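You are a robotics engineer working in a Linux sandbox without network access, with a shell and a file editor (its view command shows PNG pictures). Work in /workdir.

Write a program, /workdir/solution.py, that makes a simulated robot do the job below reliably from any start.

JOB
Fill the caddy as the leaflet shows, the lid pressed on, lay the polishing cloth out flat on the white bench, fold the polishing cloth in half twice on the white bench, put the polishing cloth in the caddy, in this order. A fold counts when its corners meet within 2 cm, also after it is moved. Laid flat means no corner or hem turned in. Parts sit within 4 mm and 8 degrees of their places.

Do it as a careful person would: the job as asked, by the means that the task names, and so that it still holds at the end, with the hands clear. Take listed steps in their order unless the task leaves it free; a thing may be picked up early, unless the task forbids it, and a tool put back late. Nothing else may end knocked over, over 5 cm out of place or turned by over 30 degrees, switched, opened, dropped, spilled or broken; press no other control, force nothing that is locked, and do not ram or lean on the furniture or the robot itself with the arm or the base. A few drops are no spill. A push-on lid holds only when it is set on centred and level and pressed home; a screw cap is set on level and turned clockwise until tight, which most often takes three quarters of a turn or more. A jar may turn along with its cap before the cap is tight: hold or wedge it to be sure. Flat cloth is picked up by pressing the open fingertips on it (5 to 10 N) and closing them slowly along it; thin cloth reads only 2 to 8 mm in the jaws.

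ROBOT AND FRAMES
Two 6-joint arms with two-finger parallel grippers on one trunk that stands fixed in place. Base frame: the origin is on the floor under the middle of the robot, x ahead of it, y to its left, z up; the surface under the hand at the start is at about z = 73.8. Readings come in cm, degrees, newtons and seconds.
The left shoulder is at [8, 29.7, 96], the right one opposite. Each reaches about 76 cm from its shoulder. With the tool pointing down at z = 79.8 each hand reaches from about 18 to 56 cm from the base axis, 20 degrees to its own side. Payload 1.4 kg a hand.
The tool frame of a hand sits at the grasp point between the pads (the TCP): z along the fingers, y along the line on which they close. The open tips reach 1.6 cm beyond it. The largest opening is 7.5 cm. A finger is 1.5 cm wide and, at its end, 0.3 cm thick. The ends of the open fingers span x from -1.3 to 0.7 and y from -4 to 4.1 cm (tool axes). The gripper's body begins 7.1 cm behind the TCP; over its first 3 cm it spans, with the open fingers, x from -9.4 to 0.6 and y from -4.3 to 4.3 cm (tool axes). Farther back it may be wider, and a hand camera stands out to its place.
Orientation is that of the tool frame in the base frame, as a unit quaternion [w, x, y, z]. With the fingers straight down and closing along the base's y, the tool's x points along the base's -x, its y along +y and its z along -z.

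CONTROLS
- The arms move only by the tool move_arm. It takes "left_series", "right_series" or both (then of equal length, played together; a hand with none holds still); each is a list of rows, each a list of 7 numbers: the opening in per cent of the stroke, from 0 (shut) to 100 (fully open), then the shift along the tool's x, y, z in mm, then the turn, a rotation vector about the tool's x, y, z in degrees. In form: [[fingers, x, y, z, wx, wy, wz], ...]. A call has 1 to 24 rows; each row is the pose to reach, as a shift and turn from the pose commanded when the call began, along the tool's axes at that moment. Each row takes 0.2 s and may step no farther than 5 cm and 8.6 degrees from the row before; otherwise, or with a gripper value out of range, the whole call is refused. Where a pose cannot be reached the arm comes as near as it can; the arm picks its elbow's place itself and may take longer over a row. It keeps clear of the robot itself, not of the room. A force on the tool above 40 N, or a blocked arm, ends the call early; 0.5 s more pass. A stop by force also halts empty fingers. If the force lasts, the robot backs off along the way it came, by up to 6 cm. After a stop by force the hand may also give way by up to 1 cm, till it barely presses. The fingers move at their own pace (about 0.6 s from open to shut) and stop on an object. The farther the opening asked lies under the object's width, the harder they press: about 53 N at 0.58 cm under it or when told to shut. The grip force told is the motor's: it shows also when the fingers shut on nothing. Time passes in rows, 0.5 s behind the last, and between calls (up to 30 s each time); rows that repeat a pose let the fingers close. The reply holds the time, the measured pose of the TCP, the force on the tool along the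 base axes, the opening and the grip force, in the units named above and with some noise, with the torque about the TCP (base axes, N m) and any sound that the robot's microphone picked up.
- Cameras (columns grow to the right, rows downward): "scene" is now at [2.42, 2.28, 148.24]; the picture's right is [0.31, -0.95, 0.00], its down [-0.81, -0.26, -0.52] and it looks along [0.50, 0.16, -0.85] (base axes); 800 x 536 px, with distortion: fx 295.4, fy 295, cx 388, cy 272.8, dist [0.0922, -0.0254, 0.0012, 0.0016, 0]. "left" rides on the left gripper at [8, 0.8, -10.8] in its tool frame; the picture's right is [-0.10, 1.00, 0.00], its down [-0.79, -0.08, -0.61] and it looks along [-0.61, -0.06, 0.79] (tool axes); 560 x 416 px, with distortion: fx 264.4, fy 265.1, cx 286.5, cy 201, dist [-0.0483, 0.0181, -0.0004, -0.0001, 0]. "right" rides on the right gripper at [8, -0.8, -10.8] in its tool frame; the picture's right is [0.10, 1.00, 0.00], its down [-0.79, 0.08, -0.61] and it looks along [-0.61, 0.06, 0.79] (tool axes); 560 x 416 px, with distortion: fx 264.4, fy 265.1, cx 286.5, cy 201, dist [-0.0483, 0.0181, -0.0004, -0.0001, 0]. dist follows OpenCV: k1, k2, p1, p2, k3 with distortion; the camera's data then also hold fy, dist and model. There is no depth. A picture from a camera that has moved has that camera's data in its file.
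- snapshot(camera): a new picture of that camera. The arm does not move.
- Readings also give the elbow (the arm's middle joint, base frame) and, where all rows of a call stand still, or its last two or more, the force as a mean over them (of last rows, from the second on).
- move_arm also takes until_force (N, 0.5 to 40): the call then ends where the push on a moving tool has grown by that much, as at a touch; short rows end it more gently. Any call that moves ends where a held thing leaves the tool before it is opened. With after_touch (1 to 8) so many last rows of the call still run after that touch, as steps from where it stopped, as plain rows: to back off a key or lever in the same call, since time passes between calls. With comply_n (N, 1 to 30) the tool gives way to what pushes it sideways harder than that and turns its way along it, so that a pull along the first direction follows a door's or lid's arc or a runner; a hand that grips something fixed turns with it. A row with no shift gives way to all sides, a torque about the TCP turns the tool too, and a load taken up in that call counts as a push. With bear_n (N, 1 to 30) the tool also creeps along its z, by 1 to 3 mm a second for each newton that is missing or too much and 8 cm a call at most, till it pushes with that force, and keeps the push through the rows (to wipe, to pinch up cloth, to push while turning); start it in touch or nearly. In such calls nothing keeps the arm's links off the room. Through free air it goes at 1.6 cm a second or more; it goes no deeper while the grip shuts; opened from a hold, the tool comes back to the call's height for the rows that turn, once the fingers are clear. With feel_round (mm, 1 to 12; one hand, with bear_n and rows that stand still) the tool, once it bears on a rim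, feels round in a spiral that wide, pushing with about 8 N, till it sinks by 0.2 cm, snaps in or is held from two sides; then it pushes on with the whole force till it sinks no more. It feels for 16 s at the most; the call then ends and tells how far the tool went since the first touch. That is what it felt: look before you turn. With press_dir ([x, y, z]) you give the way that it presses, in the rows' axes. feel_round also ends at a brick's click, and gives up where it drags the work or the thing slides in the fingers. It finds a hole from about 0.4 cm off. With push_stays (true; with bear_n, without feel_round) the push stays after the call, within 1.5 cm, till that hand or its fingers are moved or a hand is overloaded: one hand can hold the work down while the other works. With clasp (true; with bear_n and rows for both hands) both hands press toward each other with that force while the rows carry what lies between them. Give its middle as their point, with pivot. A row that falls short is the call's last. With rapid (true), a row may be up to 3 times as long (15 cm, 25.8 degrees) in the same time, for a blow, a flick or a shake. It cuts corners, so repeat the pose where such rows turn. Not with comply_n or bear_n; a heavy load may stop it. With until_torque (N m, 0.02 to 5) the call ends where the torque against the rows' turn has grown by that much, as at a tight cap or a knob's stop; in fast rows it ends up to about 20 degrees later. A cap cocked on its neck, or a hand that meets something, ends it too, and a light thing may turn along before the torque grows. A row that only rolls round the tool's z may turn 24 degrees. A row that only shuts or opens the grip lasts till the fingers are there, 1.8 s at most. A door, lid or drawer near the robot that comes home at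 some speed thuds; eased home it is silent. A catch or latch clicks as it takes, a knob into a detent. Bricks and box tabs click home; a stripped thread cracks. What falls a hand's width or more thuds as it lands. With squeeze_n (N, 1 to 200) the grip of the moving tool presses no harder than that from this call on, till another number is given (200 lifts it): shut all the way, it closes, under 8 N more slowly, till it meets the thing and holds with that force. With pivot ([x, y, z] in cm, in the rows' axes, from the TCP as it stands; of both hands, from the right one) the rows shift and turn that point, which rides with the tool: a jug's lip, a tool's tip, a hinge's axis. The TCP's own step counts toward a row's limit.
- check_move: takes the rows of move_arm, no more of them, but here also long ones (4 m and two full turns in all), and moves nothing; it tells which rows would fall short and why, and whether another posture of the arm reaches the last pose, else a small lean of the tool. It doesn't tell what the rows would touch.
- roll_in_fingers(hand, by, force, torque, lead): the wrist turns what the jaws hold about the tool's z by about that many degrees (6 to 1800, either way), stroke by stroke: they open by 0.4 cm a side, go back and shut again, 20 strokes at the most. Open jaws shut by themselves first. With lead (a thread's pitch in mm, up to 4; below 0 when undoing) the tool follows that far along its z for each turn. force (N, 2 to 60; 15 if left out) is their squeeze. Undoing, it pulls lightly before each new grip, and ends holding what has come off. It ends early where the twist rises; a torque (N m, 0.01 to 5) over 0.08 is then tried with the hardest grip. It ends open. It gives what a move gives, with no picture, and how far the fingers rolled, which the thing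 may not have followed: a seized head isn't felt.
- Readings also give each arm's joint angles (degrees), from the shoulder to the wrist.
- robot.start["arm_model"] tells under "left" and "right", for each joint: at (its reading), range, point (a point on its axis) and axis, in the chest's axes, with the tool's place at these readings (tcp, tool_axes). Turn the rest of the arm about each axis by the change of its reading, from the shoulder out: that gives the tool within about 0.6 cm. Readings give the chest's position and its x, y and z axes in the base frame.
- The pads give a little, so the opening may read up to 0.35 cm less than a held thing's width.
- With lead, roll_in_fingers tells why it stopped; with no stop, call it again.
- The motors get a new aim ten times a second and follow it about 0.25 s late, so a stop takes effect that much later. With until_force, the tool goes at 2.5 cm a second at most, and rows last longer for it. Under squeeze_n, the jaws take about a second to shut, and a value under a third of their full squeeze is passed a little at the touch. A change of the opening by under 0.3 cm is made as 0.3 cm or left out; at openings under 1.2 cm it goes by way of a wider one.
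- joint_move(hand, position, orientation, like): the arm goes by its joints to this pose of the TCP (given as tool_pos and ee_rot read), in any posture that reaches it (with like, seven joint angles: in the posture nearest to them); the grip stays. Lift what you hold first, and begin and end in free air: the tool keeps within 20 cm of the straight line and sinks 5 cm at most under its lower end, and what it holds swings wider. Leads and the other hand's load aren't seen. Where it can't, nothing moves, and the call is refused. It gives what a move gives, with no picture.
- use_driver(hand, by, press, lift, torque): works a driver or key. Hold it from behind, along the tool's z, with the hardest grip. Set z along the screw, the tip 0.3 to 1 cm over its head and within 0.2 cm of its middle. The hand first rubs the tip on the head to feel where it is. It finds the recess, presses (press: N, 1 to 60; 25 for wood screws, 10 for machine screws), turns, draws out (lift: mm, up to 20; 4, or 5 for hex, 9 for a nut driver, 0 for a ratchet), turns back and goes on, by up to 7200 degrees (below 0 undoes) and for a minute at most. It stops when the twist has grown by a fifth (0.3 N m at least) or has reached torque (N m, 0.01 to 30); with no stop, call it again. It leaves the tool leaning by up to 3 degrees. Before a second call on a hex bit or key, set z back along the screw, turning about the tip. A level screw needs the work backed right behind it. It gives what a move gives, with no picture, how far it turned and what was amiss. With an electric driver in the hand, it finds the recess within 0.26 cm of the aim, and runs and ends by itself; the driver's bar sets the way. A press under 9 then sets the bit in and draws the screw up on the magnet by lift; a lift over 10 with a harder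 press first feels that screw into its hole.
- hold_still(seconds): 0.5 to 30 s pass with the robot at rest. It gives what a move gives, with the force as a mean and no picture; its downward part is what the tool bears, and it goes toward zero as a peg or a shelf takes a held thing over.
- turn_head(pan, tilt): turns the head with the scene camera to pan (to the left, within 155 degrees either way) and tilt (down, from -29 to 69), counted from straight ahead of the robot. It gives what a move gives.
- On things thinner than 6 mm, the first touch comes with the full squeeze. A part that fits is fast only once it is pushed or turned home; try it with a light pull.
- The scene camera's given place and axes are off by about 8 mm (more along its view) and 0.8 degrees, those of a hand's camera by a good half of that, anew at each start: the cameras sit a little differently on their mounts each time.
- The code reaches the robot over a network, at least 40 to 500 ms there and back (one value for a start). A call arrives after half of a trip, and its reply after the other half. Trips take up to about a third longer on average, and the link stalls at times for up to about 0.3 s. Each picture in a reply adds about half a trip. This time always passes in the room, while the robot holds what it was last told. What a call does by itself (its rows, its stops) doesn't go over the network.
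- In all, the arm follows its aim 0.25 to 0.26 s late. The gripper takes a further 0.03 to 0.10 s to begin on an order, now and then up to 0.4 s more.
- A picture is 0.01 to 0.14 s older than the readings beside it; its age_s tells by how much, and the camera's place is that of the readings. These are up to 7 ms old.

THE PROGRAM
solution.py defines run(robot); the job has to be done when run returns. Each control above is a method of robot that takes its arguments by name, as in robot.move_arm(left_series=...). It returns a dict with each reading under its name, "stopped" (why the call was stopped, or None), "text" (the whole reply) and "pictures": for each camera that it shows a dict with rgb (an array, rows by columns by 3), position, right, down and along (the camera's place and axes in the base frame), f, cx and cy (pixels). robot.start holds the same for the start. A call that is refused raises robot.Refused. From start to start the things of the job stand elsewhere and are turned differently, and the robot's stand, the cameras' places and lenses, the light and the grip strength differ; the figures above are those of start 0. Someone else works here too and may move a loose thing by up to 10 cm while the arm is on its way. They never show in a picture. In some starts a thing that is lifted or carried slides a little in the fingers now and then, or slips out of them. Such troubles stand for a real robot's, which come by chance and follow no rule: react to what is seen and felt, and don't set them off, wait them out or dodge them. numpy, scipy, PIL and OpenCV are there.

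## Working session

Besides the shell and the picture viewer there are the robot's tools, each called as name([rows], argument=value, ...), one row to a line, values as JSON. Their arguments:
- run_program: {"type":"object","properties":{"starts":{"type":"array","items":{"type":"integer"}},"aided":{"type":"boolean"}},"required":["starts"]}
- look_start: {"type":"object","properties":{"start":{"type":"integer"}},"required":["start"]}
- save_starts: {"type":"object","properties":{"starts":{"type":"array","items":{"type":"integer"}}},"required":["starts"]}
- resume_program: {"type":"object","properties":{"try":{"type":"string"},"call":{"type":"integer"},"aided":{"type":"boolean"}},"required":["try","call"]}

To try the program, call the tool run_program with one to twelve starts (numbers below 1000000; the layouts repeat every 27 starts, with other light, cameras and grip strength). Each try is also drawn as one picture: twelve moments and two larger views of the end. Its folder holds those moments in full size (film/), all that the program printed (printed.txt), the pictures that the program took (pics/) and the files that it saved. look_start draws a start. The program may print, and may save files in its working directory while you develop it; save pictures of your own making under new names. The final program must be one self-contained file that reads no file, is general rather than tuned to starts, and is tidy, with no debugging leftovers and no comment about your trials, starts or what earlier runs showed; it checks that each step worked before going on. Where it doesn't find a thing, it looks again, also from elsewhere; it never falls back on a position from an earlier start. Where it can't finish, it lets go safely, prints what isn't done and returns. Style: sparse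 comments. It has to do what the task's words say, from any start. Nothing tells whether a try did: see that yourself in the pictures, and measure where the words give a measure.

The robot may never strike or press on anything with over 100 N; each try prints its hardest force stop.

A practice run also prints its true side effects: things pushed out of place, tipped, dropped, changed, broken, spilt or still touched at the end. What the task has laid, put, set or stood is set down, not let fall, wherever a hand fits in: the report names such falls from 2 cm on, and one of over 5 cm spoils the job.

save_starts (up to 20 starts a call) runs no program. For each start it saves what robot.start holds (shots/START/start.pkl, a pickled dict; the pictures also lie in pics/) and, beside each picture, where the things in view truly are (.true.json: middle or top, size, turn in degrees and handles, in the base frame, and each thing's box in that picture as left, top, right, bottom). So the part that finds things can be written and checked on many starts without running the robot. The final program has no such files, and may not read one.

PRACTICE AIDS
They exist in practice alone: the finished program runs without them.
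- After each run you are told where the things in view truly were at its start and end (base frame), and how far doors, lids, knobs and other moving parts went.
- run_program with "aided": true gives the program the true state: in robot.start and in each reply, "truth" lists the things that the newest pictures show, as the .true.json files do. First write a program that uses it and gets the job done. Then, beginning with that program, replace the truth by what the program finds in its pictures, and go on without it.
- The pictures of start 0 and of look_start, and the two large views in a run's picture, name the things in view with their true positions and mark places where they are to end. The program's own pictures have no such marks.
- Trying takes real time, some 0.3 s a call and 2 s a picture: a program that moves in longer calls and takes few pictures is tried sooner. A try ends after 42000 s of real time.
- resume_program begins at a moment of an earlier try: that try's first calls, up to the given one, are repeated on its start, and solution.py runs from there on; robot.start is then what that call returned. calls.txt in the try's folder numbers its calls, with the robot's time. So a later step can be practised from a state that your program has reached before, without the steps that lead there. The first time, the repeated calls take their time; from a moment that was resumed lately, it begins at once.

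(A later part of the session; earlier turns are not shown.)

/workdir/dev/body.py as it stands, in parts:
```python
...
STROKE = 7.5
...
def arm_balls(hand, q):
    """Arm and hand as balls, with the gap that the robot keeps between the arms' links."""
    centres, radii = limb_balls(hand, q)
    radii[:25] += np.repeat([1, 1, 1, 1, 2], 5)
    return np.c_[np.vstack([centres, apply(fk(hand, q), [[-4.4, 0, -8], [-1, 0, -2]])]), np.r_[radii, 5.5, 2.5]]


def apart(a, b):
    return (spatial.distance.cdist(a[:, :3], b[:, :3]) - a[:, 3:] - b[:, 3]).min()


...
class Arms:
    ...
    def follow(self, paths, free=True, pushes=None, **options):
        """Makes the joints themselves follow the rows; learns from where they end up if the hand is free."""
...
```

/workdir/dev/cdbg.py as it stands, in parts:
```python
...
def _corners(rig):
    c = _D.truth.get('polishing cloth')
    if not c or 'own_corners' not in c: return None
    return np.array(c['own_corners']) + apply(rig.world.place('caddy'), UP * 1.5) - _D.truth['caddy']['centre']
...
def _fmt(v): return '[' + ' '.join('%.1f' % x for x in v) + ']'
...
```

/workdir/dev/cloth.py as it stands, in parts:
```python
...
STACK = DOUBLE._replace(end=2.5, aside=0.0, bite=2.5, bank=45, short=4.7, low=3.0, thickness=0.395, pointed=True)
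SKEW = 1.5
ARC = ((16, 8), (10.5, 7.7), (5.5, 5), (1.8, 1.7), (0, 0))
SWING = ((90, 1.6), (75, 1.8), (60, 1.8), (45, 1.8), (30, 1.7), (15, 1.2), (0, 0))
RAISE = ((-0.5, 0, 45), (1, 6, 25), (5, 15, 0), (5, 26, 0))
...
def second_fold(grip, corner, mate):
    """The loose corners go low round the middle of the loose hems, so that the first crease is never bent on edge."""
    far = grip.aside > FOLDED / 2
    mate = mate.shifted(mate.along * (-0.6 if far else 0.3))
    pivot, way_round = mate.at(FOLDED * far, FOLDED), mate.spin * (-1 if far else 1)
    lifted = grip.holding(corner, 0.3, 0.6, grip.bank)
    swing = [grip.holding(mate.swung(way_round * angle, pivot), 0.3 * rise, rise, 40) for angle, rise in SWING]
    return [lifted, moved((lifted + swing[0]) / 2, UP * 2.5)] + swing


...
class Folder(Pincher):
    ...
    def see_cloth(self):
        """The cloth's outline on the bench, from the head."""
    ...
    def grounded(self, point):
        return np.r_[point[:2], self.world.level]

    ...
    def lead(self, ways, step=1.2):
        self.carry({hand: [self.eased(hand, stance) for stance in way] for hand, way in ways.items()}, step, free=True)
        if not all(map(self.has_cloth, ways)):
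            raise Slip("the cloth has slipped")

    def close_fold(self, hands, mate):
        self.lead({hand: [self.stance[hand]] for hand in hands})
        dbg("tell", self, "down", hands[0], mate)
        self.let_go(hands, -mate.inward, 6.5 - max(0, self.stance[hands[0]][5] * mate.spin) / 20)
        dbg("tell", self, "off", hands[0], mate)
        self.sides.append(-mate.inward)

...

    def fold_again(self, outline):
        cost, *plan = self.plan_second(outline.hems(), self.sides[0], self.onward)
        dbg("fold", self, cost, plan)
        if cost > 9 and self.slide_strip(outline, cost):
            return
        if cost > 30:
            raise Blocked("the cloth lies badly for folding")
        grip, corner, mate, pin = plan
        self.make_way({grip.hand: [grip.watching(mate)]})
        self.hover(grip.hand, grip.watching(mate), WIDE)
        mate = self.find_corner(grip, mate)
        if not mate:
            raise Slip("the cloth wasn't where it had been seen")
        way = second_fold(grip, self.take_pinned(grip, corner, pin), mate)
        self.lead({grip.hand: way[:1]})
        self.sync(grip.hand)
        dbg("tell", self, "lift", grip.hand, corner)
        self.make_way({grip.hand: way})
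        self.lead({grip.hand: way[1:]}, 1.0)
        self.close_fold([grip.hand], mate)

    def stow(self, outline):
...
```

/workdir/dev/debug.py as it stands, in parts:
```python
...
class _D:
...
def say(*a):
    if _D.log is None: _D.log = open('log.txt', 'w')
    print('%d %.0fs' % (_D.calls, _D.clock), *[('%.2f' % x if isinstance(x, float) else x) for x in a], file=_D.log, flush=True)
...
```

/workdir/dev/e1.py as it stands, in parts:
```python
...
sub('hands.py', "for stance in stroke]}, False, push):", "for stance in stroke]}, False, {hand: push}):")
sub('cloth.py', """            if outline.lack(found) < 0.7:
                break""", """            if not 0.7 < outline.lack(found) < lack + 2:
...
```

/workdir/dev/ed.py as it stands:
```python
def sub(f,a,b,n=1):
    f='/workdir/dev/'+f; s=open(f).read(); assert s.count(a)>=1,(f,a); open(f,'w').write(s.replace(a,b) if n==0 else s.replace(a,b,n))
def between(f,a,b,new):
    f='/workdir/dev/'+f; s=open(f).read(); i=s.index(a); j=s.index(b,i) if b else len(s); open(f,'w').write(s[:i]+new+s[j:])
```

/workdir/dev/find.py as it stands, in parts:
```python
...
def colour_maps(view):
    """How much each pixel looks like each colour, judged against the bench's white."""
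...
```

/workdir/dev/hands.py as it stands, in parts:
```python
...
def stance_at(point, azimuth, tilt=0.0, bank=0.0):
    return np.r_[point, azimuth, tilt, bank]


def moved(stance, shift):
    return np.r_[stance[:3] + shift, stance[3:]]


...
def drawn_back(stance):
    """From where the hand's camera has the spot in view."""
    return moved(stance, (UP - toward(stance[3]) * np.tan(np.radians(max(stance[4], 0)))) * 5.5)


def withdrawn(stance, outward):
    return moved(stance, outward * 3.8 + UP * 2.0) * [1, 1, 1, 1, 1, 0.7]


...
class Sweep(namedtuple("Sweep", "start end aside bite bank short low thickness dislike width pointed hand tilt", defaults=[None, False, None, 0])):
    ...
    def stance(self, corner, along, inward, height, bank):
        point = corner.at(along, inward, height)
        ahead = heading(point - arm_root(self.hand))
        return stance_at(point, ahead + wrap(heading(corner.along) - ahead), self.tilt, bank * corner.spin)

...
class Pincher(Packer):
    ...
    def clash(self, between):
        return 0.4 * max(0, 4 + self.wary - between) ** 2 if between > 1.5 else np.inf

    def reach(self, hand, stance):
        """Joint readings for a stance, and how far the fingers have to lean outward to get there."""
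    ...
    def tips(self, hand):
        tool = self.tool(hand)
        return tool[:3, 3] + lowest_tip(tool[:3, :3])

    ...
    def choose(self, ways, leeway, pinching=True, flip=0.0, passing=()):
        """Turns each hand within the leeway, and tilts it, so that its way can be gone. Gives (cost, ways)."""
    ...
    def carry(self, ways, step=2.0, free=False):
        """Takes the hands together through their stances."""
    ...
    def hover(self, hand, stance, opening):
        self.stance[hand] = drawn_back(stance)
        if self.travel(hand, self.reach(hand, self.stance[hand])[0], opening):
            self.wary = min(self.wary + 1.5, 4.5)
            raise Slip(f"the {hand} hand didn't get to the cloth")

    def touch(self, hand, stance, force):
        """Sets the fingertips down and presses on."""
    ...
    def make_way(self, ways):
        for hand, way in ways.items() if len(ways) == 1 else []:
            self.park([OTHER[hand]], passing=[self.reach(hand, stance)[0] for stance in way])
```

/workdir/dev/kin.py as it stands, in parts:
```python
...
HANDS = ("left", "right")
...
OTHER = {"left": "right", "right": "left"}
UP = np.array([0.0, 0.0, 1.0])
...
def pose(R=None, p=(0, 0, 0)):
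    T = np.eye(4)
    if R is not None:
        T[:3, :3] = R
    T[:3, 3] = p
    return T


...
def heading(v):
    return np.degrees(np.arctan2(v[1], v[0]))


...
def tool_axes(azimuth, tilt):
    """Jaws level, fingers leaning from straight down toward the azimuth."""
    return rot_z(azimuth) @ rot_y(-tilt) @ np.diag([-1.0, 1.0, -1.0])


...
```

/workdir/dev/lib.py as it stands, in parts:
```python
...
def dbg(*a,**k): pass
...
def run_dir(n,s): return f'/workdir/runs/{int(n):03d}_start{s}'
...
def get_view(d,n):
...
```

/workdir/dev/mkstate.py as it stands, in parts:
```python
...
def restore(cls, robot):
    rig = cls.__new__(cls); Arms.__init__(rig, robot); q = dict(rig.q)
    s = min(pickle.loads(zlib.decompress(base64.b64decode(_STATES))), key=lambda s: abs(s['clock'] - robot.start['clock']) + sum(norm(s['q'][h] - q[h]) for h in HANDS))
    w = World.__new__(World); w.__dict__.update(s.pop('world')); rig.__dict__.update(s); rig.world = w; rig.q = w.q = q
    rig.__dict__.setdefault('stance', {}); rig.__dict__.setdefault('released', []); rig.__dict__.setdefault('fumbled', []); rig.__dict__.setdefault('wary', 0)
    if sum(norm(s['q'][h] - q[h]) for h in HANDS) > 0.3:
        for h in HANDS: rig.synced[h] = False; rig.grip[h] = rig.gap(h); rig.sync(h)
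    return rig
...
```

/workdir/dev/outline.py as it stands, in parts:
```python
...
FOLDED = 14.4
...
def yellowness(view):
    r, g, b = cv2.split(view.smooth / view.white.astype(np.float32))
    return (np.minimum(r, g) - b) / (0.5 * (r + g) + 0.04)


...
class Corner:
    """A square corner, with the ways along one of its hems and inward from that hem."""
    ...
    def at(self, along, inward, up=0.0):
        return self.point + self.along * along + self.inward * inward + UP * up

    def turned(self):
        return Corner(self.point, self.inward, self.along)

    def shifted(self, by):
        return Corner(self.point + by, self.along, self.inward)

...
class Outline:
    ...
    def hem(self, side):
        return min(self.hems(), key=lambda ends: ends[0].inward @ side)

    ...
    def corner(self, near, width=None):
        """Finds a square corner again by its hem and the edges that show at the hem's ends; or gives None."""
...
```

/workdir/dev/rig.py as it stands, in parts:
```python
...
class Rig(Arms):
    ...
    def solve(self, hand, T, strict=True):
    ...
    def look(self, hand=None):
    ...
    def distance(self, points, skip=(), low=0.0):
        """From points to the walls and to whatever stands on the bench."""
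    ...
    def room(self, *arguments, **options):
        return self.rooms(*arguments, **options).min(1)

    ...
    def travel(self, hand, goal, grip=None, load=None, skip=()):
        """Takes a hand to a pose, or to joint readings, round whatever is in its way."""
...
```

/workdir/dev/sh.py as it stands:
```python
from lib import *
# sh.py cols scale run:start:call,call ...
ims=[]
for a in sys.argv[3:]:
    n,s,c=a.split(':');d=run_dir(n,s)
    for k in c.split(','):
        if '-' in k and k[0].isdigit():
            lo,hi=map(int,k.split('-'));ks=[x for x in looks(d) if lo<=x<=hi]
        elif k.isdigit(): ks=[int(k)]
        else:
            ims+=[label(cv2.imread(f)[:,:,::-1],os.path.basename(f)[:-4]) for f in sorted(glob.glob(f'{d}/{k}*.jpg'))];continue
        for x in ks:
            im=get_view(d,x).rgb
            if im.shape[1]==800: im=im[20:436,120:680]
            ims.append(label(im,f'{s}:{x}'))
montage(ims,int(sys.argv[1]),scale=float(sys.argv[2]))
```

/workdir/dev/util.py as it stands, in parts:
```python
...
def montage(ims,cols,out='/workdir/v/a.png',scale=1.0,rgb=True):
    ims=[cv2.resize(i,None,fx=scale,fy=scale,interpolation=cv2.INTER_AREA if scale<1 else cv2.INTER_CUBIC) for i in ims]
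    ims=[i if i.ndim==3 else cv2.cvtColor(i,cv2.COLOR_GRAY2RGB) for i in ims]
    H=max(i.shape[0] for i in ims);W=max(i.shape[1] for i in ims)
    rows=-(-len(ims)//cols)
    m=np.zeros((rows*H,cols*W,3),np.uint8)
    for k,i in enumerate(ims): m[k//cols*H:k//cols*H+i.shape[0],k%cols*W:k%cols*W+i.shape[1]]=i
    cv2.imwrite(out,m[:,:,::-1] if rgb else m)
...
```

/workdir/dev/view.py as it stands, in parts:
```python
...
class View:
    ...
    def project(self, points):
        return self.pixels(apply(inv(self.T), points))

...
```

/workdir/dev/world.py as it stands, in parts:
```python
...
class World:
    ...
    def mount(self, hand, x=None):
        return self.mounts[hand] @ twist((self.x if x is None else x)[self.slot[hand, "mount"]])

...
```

```bash
cd /workdir/dev; python - <<'E'
from ed import *
sub('cloth.py','mate = mate.shifted(mate.along * (-0.6 if far else 0.3))','mate = mate.shifted(mate.along * (OVER - 0.2) * (1 if far else -1) - mate.inward * (OVER - 0.5))')
sub('cloth.py','SKEW = 1.5\n','SKEW = 1.5\nOVER = 1.2\n')
E
cat > c24.py <<'E'

def butt(rig, corner, opening, along, start, end):
    way = [stance_at(rig.grounded(corner.at(along, x)), heading(corner.inward if opening else corner.along)) for x in (start, end)]
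    cost, ways = min((rig.choose({hand: way}, 10 if opening else 45, flip=0.3) for hand in HANDS), key=by_score)
    dbg("lay", rig, cost, ways)
    (hand, way), = ways.items()
    rig.make_way(ways); rig.hover(hand, way[0], opening or 0.5)
    rig.touch(hand, way[0], 3)
    dbg("tell", rig, "b0", hand, corner)
    rise = UP * (rig.tips(hand)[2] - way[0, 2])
    S = np.linspace(way[0], way[-1], 25)
    for part in np.array_split(S, 5):
        rig.follow({hand: [(rig.reach(hand, moved(s, rise))[0], opening or 0.5) for s in part]}, False, {hand: 2.5 * corner.inward - 2.5 * UP})
        rig.stance[hand] = part[-1]
        dbg("tell", rig, "b", hand, corner)
    rig.carry({hand: [moved(way[-1], UP * 0.5 - corner.inward), moved(way[0], UP * 2), drawn_back(way[0])]})
    dbg("tell", rig, "off", hand, corner)

def run(robot):
    rig = restore(Folder, robot); sides = rig.sides
    if len(sides) == 1: rig.fold_again(rig.see_cloth())
    outline = rig.see_cloth()
    loose = max(outline.hem(sides[0]), key=lambda corner: corner.point @ sides[1])
    butt(rig, loose, 0, 4, -1.5, 3)
    butt(rig, loose.turned(), 0, 6, -1.5, 3)
    rig.see_cloth(); dbg("end", rig)
MAXN = 7; DOWN = 1; LIMIT = 1500
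E
python mkstate.py 129:202:s357 129:196:s545 129:207:s544 && python build.py state c24; cat > t70.py <<'E'
from lib import *
d=run_dir(129,214);v=get_view(d,369)
m=colour_maps(v)['cloth'];y=yellowness(v)
montage([v.rgb,np.uint8(np.dstack([m]*3)*255),np.uint8(np.clip(np.dstack([y]*3),0,1)*255)],3,scale=0.7);print(v.white)
E
python t70.py; grep -n "def colour_maps" -A32 find.py
```

```text
3179 lines
[214.28 210.82 188.54]
53:def colour_maps(view):
54-    """How much each pixel looks like each colour, judged against the bench's white."""
55-    if not hasattr(view, "colours"):
56-        r, g, b = cv2.split(np.log((view.smooth + 6) / (view.white + 6).astype(np.float32)))
57-        red, gold, light = r - g, g - b, np.maximum(r, g)
58-        warm = red + gold
59-        view.colours = {
60-            "green": ramp(red, -0.06, -0.17),
61-            "yellow": ramp(gold - red, 0.15, 0.3) * ramp(red, -0.08, 0) * ramp(light, -0.9, -0.5),
62-            "cloth": ramp(gold - 1.2 * red, 0.15, 0.45) * ramp(red, -0.06, 0.02),
63-            "red": ramp(red - 0.8 * gold, 0.06, 0.2),
64-            "brown": ramp(red, 0.03, 0.13) * ramp(light, -0.35, -0.6),
65-            "black": ramp(light, -0.15, -0.55) * ramp(np.abs(warm), 0.35, 0.2),
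66-            "wood": ramp(red, 0.03, 0.1) * ramp(warm, 0.12, 0.27) * ramp(gold - 1.5 * red, 0.3, 0.15),
67-            "olive": ramp(warm, 0.08, 0.2) * ramp(red, -0.02, 0.04) * ramp(light, -0.03, -0.15),
68-            "pale": ramp(light, -0.95, -0.45) * ramp(np.abs(red), 0.16, 0.08),
69-            "bristle": ramp(light, -0.5, -0.2) * ramp(np.abs(warm - 0.16), 0.25, 0.08),
70-        }
71-    return view.colours
72-
73-
74-def resting(name, fallen):
75-    """The poses in which a thing may rest over the origin."""
76-    shape = SHAPES[name]
77-    if not fallen:
78-        return [pose(rot_z(a)) for a in ([0] if isinstance(shape, Lathe) else range(0, 180, 6 if name == "caddy" else 20))]
79-    if isinstance(shape, Box):
80-        sides = [(rot_y(90), shape.half[0]), (rot_x(90), shape.half[1])]
81-    else:
82-        (foot, _), (belly, z) = shape.profile[0], shape.profile[np.argmax(shape.profile[:, 0])]
83-        rise = (belly - foot) / z if z > 1 else 0.0
84-        sides = [(rot_y(90 - np.degrees(rise)), foot + rise * shape.height / 2)]
85-    return [pose(rot_z(a) @ R, UP * z) @ pose(p=-UP * shape.height / 2)
```

View /workdir/v/a.png

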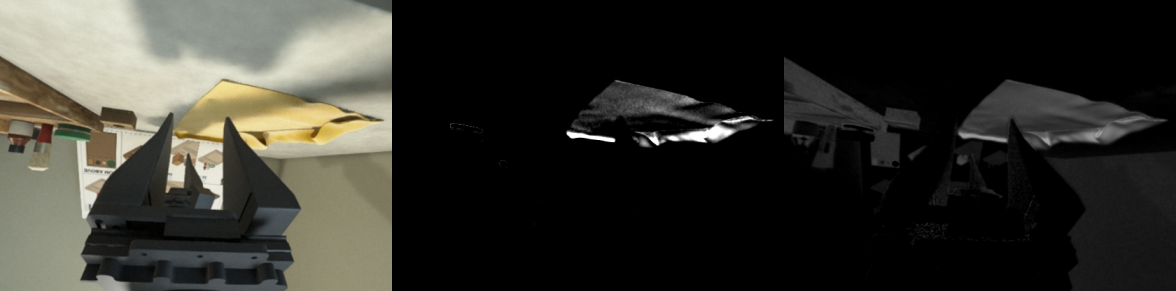

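resume_program(try="129_start202", call=357, aided=true)

```text
start 202: the program ran to its end; ended at 896 s after 76 calls; force stops 0; side effects: none; picture: runs/130_start202/film.png
truly, at the start (base frame, cm): caddy middle [46.6, -20.2, 75.8], turned -76.0 degrees; beeswax tin middle [49.7, 26.5, 76.5], turned -121.0 degrees; round wax brush middle [31.2, -4.3, 79.8], turned 30.0 degrees; small oil flask middle [47.0, 7.0, 78.5], turned -4.0 degrees; cork block middle [35.0, 3.6, 76.7], turned 107.0 degrees; tin lid middle [38.8, 22.8, 74.9], turned -49.0 degrees; polishing cloth middle [34.1, 40.9, 76.3], its own corners [[38.1, 38.1, 74.4], [41.9, 45.0, 76.4], [31.1, 41.5, 79.6], [23.0, 36.2, 74.4]], 21% lying open; white bench top [56.2, 13.3, 74.3], turned -80.0 degrees; caddy top [42.7, -21.1, 74.9], turned -76.0 degrees; brush stand middle [51.7, -0.7, 75.5], turned -80.0 degrees
truly, at the end (base frame, cm): caddy middle [46.6, -20.2, 75.8], turned -76.0 degrees; beeswax tin middle [55.2, -10.6, 77.1], turned -156.0 degrees; round wax brush middle [56.5, -15.6, 80.4], turned -6.0 degrees; small oil flask middle [57.8, -20.1, 79.1], turned 30.0 degrees; cork block middle [59.0, -25.3, 77.3], turned 105.0 degrees; tin lid middle [55.2, -10.6, 79.0], turned -84.0 degrees; polishing cloth middle [42.7, 9.5, 74.8], its own corners [[50.8, 2.4, 75.0], [49.8, 1.4, 74.9], [46.8, 2.1, 74.4], [48.7, 3.1, 74.4]], 28% lying open; white bench top [56.2, 13.3, 74.3], turned -80.0 degrees; caddy top [42.7, -21.1, 74.9], turned -76.0 degrees
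F49 G28 G28 MEET [1.4 2.1] all 4.1 xy 4.0 real 261s
```

```bash
cd /workdir/dev; ./lg 130 202 0 999 "follow\|route\|obs \|STAGE" 200; python sh.py 5 0.9 130:202:m0
```

```text
3 750s CLOTH 1 area 0.49 flaw 0.46 [-0.4 -0.4 0.6 0.1] 0.50 0.40 open 0.50 [0.2 0.3 1.6 1.5] MEET [0.7 1.4] all 29.8 xy 29.8
3 750s FOLD 2.16 l t12 a11 at [37 34] in -99 pin t24
6 760s corner [ 0.1 -0.4] seen-true [-12.8 -1.6 -1.4]
9 771s touch right [-0.05 -0.13 0.21]
11 774s touch right [ 0.08 -0.1 0.19]
12 774s corner [ 0.3 -0.5] seen-true [-14.9 -0.2 -0.1]
13 778s touch left [0.04 0.02 0.14]
16 782s touch left [-0.16 0.08 -0.4 ]
19 792s T l under 7.00 tip [10.8 4.7 2.6] b -42 l 0 0[15.8 1.4 1.3] 1[15.3 1.5 1.5] 
22 800s sweep left 15 0.30 1.30
25 803s T l lift 0.30 tip [10.8 1.8 2.3] b -42 l 0 0[15.5 1.2 3.4] 1[15.1 1.3 3.9] 
30 820s T l down 0.30 tip [11.8 1.1 2.7] b 24 l 0 0[16.5 0.6 4.2] 1[15.9 0.3 4.3] 2[13.4 -0.5 0.1] 3[14.4 0.9 1.5] 
33 826s T l off 5.28 tip [11.7 -0.4 9.3] b 0 l 0 1[16.3 -0.8 1.8] 2[13.4 -0.6 0.2] 3[15.2 0.8 0.2] MEET [0.9 2.3] all 4.0 xy 3.7
35 832s CLOTH 2 area 0.28 flaw 1.67 [2.2 1. 1. 1.3] 2.10 0.20 open 0.28 [1.7 1.8 0.2 0.2] MEET [0.9 2.3] all 4.0 xy 3.7
35 832s lay 0.42 l [30 56]>[25 55] roll 106>109 tilt 0 bank 0 lean 0
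38 842s touch left [-0.16 0.25 0.03]
42 848s touch left [-0. 0.2 -0.32]
43 848s T l b0 0.53 tip [4.2 -1.5 -0.3] b 0 l 0 0[1.1 -0.3 1.7] 1[0.5 0.5 1.8] 2[1.0 3.4 0.2] 3[2.2 1.5 0.2] 
45 850s T l b 0.50 tip [4.0 -1.3 -0.2] b 0 l 0 0[1.1 -0.3 1.7] 1[0.5 0.5 1.8] 2[1.0 3.4 0.2] 3[2.2 1.5 0.2] 
47 852s T l b 0.50 tip [3.9 -1.2 -0.2] b 0 l 0 0[1.1 -0.3 1.7] 1[0.5 0.5 1.8] 2[1.0 3.4 0.2] 3[2.2 1.5 0.2] 
49 855s T l b 0.50 tip [3.9 -0.8 -0.2] b 0 l 0 0[1.1 -0.3 1.7] 1[0.5 0.5 1.8] 2[1.0 3.4 0.2] 3[2.2 1.5 0.2] 
51 857s T l b 0.50 tip [4.0 -0.0 -0.2] b 0 l 0 0[1.1 -0.3 1.7] 1[0.5 0.5 1.8] 2[1.0 3.4 0.2] 3[2.2 1.5 0.2] 
53 860s T l b 0.50 tip [4.0 0.9 -0.2] b 0 l 0 0[1.3 -0.2 0.8] 1[0.6 0.7 1.2] 2[1.0 3.5 0.1] 3[2.3 1.8 0.2] 
55 862s T l off 0.53 tip [4.0 -2.2 6.7] b 0 l 0 0[1.3 0.1 0.6] 1[0.4 1.1 0.7] 2[1.0 3.9 0.1] 3[2.2 1.9 0.1] MEET [1.3 2.4] all 3.8 xy 3.8
55 862s lay 0.30 l [21 60]>[22 56] roll 37>33 tilt 0 bank 0 lean 0
57 869s touch left [ 0.02 -0.03 -0.14]
59 872s touch left [ 0.27 0.09 -0.05]
60 872s T l b0 0.53 tip [5.7 -1.4 -0.0] b 0 l 0 0[0.1 1.3 0.6] 1[1.1 0.4 0.7] 2[3.9 1.0 0.1] 3[1.9 2.2 0.1] 
62 874s T l b 0.50 tip [5.8 -1.2 -0.1] b 0 l 0 0[0.1 1.3 0.6] 1[1.1 0.4 0.7] 2[3.9 1.0 0.1] 3[1.9 2.2 0.1] 
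64 877s T l b 0.50 tip [5.8 -0.5 -0.1] b 0 l 0 0[0.1 1.3 0.6] 1[1.1 0.4 0.7] 2[3.9 1.0 0.1] 3[1.9 2.2 0.1] 
66 879s T l b 0.50 tip [5.6 0.6 -0.1] b 0 l 0 0[-0.0 1.5 0.7] 1[1.0 0.6 0.6] 2[3.9 1.1 0.2] 3[1.9 2.3 0.1] 
68 882s T l b 0.50 tip [5.6 2.1 -0.1] b 0 l 0 0[0.2 2.1 1.5] 1[1.5 1.4 0.7] 2[3.9 2.4 0.1] 3[2.0 2.7 0.5] 
70 884s T l b 0.50 tip [5.6 2.5 -0.1] b 0 l 0 0[0.4 2.1 1.8] 1[1.4 1.8 0.6] 2[3.8 2.8 0.1] 3[1.9 2.8 0.4] 
72 887s T l off 0.53 tip [6.2 -1.6 4.7] b 0 l 2 0[-0.1 1.8 0.7] 1[0.8 0.7 0.6] 2[3.9 1.4 0.1] 3[2.0 2.4 0.1] MEET [1.4 2.1] all 4.1 xy 4.0
75 894s CLOTH 2 area 0.28 flaw 1.55 [2. 0.6 0.9 1.3] 2.30 0.20 open 0.28 [0.7 0.6 0.1 0.1] MEET [1.4 2.1] all 4.1 xy 4.0
76 894s END MEET [1.4 2.1] all 4.1 xy 4.0
```

View /workdir/v/a.png

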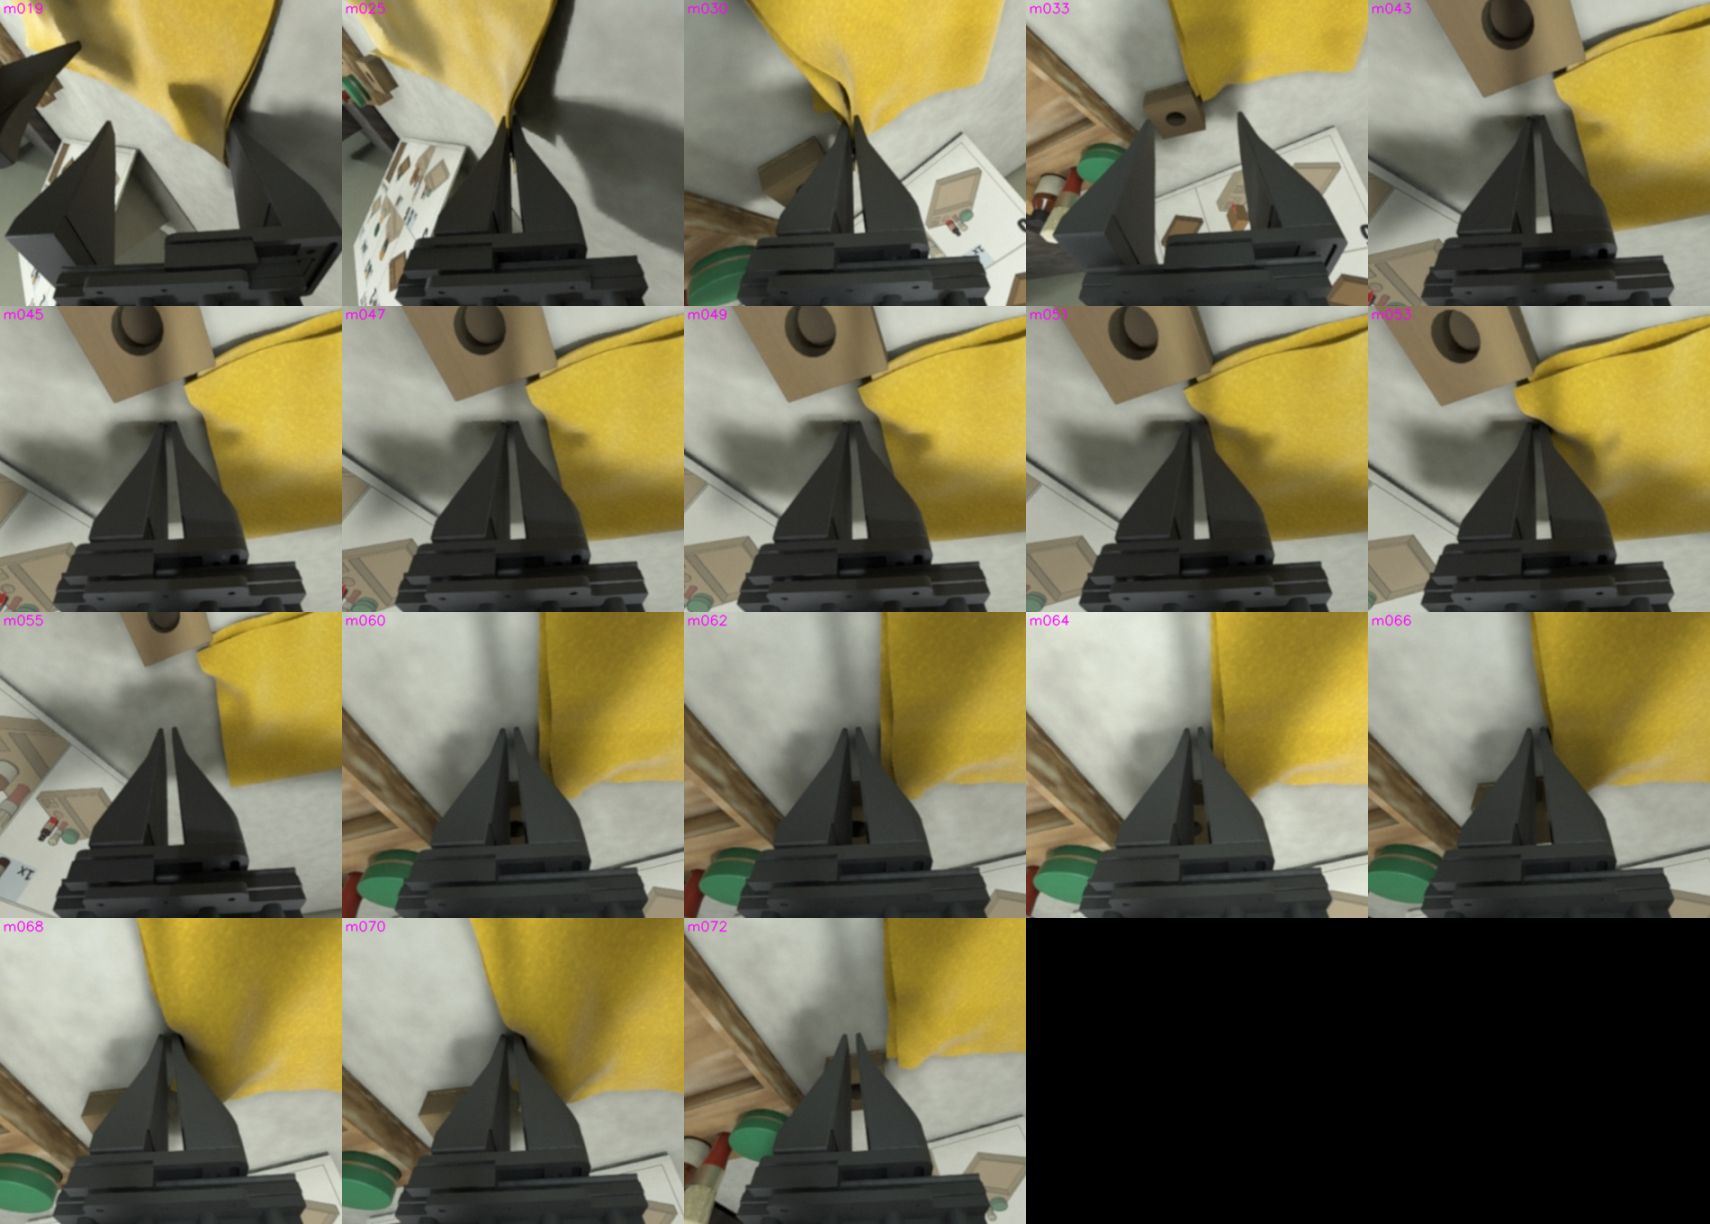

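```bash
cd /workdir/dev; grep -n "def tool_axes" -A4 kin.py; grep -n "def mount" -A5 world.py; cat view.py | sed -n 1,200p | grep -n "def \|class "; python - <<'E'
from ed import *
sub('cloth.py','mate = mate.shifted(mate.along * (OVER - 0.2) * (1 if far else -1) - mate.inward * (OVER - 0.5))','mate = mate.shifted(mate.along * (-0.4 if far else 0.3) + mate.inward * 0.4)')
sub('cloth.py','OVER = 1.2\n','')
sub('cloth.py','''    def fold_again(self, outline):''','''    def watch(self, hand, corner, passing):
        """Takes a hand's camera to where it looks low at a hem's corner, from outside. Gives whether it got there."""
        balls = [arm_balls(OTHER[hand], self.reach(OTHER[hand], stance)[0]) for stance in passing]
        best = (np.inf, None)
        for far, slope, aside, tilt, turn in itertools.product((28, 34, 40), (0.4, 0.5, 0.62), (0, 5, 10), (35, 48), (-25, 0, 25)):
            eye = corner.at(aside, -far, 2 + slope * far)
            R = tool_axes(heading(corner.point - eye) + turn, tilt)
            q = self.solve(hand, pose(R, eye - R @ self.world.mount(hand)[:3, 3]))
            if q is not None and (room := self.room(hand, [q], STROKE, skip=[OTHER[hand], "cloth"])[0]) > 1.5:
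                hidden = max(0, 1.5 - self.distance(np.linspace(corner.at(0, 0, 2), eye, 30), ["cloth"]).min())
                cost = far / 12 + aside / 6 + 4 * abs(slope - 0.48) + abs(turn) / 100 + hidden + max(0, 3 - room)
                best = min(best, (cost + self.clash(min(apart(arm_balls(hand, q), other) for other in balls)), q), key=by_score)
        dbg("watch", self, best[0])
        with contextlib.suppress(Blocked):
            return best[0] < 10 and not self.travel(hand, best[1], STROKE)

    def fold_again(self, outline):''')
sub('cloth.py','''        self.make_way({grip.hand: way})
        self.lead({grip.hand: way[1:]}, 1.0)
        self.close_fold([grip.hand], mate)
''','''        loose = Corner(mate.at(FOLDED, 0), -mate.along, mate.inward) if grip.aside > FOLDED / 2 else mate
        if not self.watch(OTHER[grip.hand], loose, [*way, withdrawn(way[-1], -mate.inward)]):
            self.make_way({grip.hand: way})
        for part in (way[1:4], way[4:-2], way[-2:-1], way[-1:]):
            self.lead({grip.hand: part}, 1.0)
            dbg("side", self, grip.hand, loose)
        self.close_fold([grip.hand], mate)
        dbg("side", self, grip.hand, loose)
''')
E
cat >> cdbg.py <<'E'

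def dbg_watch(rig, c): say('  watch', float(c))
def dbg_side(rig, hand, c):
    v = rig.look(OTHER[hand]); x, y = v.project(c.at(0, 0, 2)).astype(int); cv2.imwrite('w%03d.jpg' % _D.calls, cv2.resize(cv2.getRectSubPix(v.rgb, (190, 130), (float(x), float(y)))[..., ::-1], None, fx=2, fy=2, interpolation=cv2.INTER_CUBIC))
    P = _corners(rig); A = np.array([c.along, c.inward, UP]); o = rig.grounded(c.point)
    if P is not None: say('W eye', _fmt(A @ (v.T[:3, 3] - o)), 'tip', _fmt(A @ (rig.tips(hand) - o)), *['%d' % k + _fmt(A @ (p - o)) for k, p in enumerate(P)])
E
cat > c24.py <<'E'

def run(robot):
    rig = restore(Folder, robot); sides = rig.sides
    if len(sides) == 1: rig.fold_again(rig.see_cloth())
    rig.see_cloth(); dbg("end", rig)
MAXN = 7; DOWN = 1; LIMIT = 1500
E
python build.py state c24
```

```text
96:def tool_axes(azimuth, tilt):
97-    """Jaws level, fingers leaning from straight down toward the azimuth."""
98-    return rot_z(azimuth) @ rot_y(-tilt) @ np.diag([-1.0, 1.0, -1.0])
99-
100-
91:    def mount(self, hand, x=None):
92-        return self.mounts[hand] @ twist((self.x if x is None else x)[self.slot[hand, "mount"]])
93-
94-    def kinship(self, hand, q):
95-        return np.exp(-(norm(q - self.seen_from[hand]) / 45) ** 2)
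96-
5:class View:
8:    def __init__(self, picture):
20:    def pixels(self, local):
30:    def project(self, points):
33:    def rays(self, px):
39:    def at_height(self, px, z):
43:    def shows(self, px):
48:    def hull(self, local, margin=0):
60:def sample(image, px):
3184 lines
```

resume_program(try="129_start202", call=357, aided=true)

```text
start 202: the program ran to its end; ended at 844 s after 45 calls; force stops 0; side effects: none; picture: runs/131_start202/film.png
truly, at the start (base frame, cm): caddy middle [46.6, -20.2, 75.8], turned -76.0 degrees; beeswax tin middle [49.7, 26.5, 76.5], turned -121.0 degrees; round wax brush middle [31.2, -4.3, 79.8], turned 30.0 degrees; small oil flask middle [47.0, 7.0, 78.5], turned -4.0 degrees; cork block middle [35.0, 3.6, 76.7], turned 107.0 degrees; tin lid middle [38.8, 22.8, 74.9], turned -49.0 degrees; polishing cloth middle [34.1, 40.9, 76.3], its own corners [[38.1, 38.1, 74.4], [41.9, 45.0, 76.4], [31.1, 41.5, 79.6], [23.0, 36.2, 74.4]], 21% lying open; white bench top [56.2, 13.3, 74.3], turned -80.0 degrees; caddy top [42.7, -21.1, 74.9], turned -76.0 degrees; brush stand middle [51.7, -0.7, 75.5], turned -80.0 degrees
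truly, at the end (base frame, cm): caddy middle [46.6, -20.2, 75.8], turned -76.0 degrees; beeswax tin middle [55.2, -10.6, 77.1], turned -156.0 degrees; round wax brush middle [56.5, -15.6, 80.4], turned -6.0 degrees; small oil flask middle [57.8, -20.1, 79.1], turned 30.0 degrees; cork block middle [59.0, -25.3, 77.3], turned 105.0 degrees; tin lid middle [55.2, -10.6, 79.0], turned -84.0 degrees; polishing cloth middle [42.3, 10.3, 74.8], its own corners [[49.2, 2.9, 75.4], [48.4, 2.3, 75.3], [47.3, 2.4, 74.4], [49.0, 3.6, 75.2]], 26% lying open; white bench top [56.2, 13.3, 74.3], turned -80.0 degrees; caddy top [42.7, -21.1, 74.9], turned -76.0 degrees
F49 G26 MEET [0.8 1.4] all 2.2 xy 2.1 real 197s
```

```bash
cd /workdir/dev; ./lg 131 202 0 999 "follow\|route\|obs \|STAGE\|touch" 200; python sh.py 3 1.3 131:202:w0
```

```text
3 750s CLOTH 1 area 0.49 flaw 0.46 [-0.4 -0.4 0.6 0.1] 0.50 0.40 open 0.50 [0.2 0.3 1.6 1.5] MEET [0.7 1.4] all 29.8 xy 29.8
3 750s FOLD 1.01 l t12 a11 at [37 34] in -99 pin t24
6 760s corner [ 0.1 -0.3] seen-true [-12.8 -1.6 -1.4]
13 776s corner [ 0.3 -0.5] seen-true [-14.9 -0.2 -0.1]
20 793s T l under 7.00 tip [10.8 4.6 2.5] b -42 l 0 0[15.3 1.1 1.4] 1[15.0 1.3 1.6] 
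23 801s sweep left 15 0.30 1.40
26 805s T l lift 0.30 tip [10.8 1.8 2.3] b -42 l 0 0[15.3 1.4 3.6] 1[15.0 1.3 3.8] 
26 805s watch 4.53
29 815s W eye [-0.1 -39.9 22.1] tip [12.9 15.1 4.1] 0[12.9 11.8 5.3] 1[13.1 12.2 5.3] 2[1.0 0.1 0.2] 3[0.9 1.6 1.8]
31 819s W eye [-0.1 -39.9 22.1] tip [9.4 6.1 4.2] 0[6.5 3.8 5.6] 1[7.0 4.0 5.5] 2[1.0 0.1 0.2] 3[0.8 1.5 1.8]
33 822s W eye [-0.1 -39.9 22.1] tip [6.9 4.2 3.7] 0[3.3 2.3 5.1] 1[3.7 2.3 4.9] 2[1.0 0.1 0.2] 3[0.8 1.5 1.8]
35 824s W eye [-0.1 -39.9 22.1] tip [3.9 2.5 2.5] 0[-0.3 1.3 4.1] 1[0.0 1.3 4.0] 2[1.0 0.0 0.1] 3[0.2 1.6 1.6]
37 826s T l down 0.30 tip [10.5 2.5 2.6] b 32 l 0 0[14.7 1.3 4.2] 1[14.4 1.3 4.0] 2[13.4 0.0 0.1] 3[14.2 1.6 1.6] 
40 832s T l off 4.95 tip [10.4 0.7 9.2] b 0 l 0 0[15.2 0.8 1.1] 1[14.5 0.1 1.0] 2[13.4 0.0 0.1] 3[14.9 1.5 0.9] MEET [0.8 1.4] all 2.2 xy 2.1
41 832s W eye [-0.1 -39.9 22.1] tip [4.0 0.7 9.2] 0[-0.8 0.8 1.1] 1[-0.1 0.1 1.0] 2[1.0 0.0 0.1] 3[-0.5 1.5 0.9]
44 842s CLOTH 2 area 0.26 flaw 0.78 [0.7 1. 0.7 0.5] 0.60 0.20 open 0.26 [1.1 1. 0.1 0.9] MEET [0.8 1.4] all 2.2 xy 2.1
45 842s END MEET [0.8 1.4] all 2.2 xy 2.1
```

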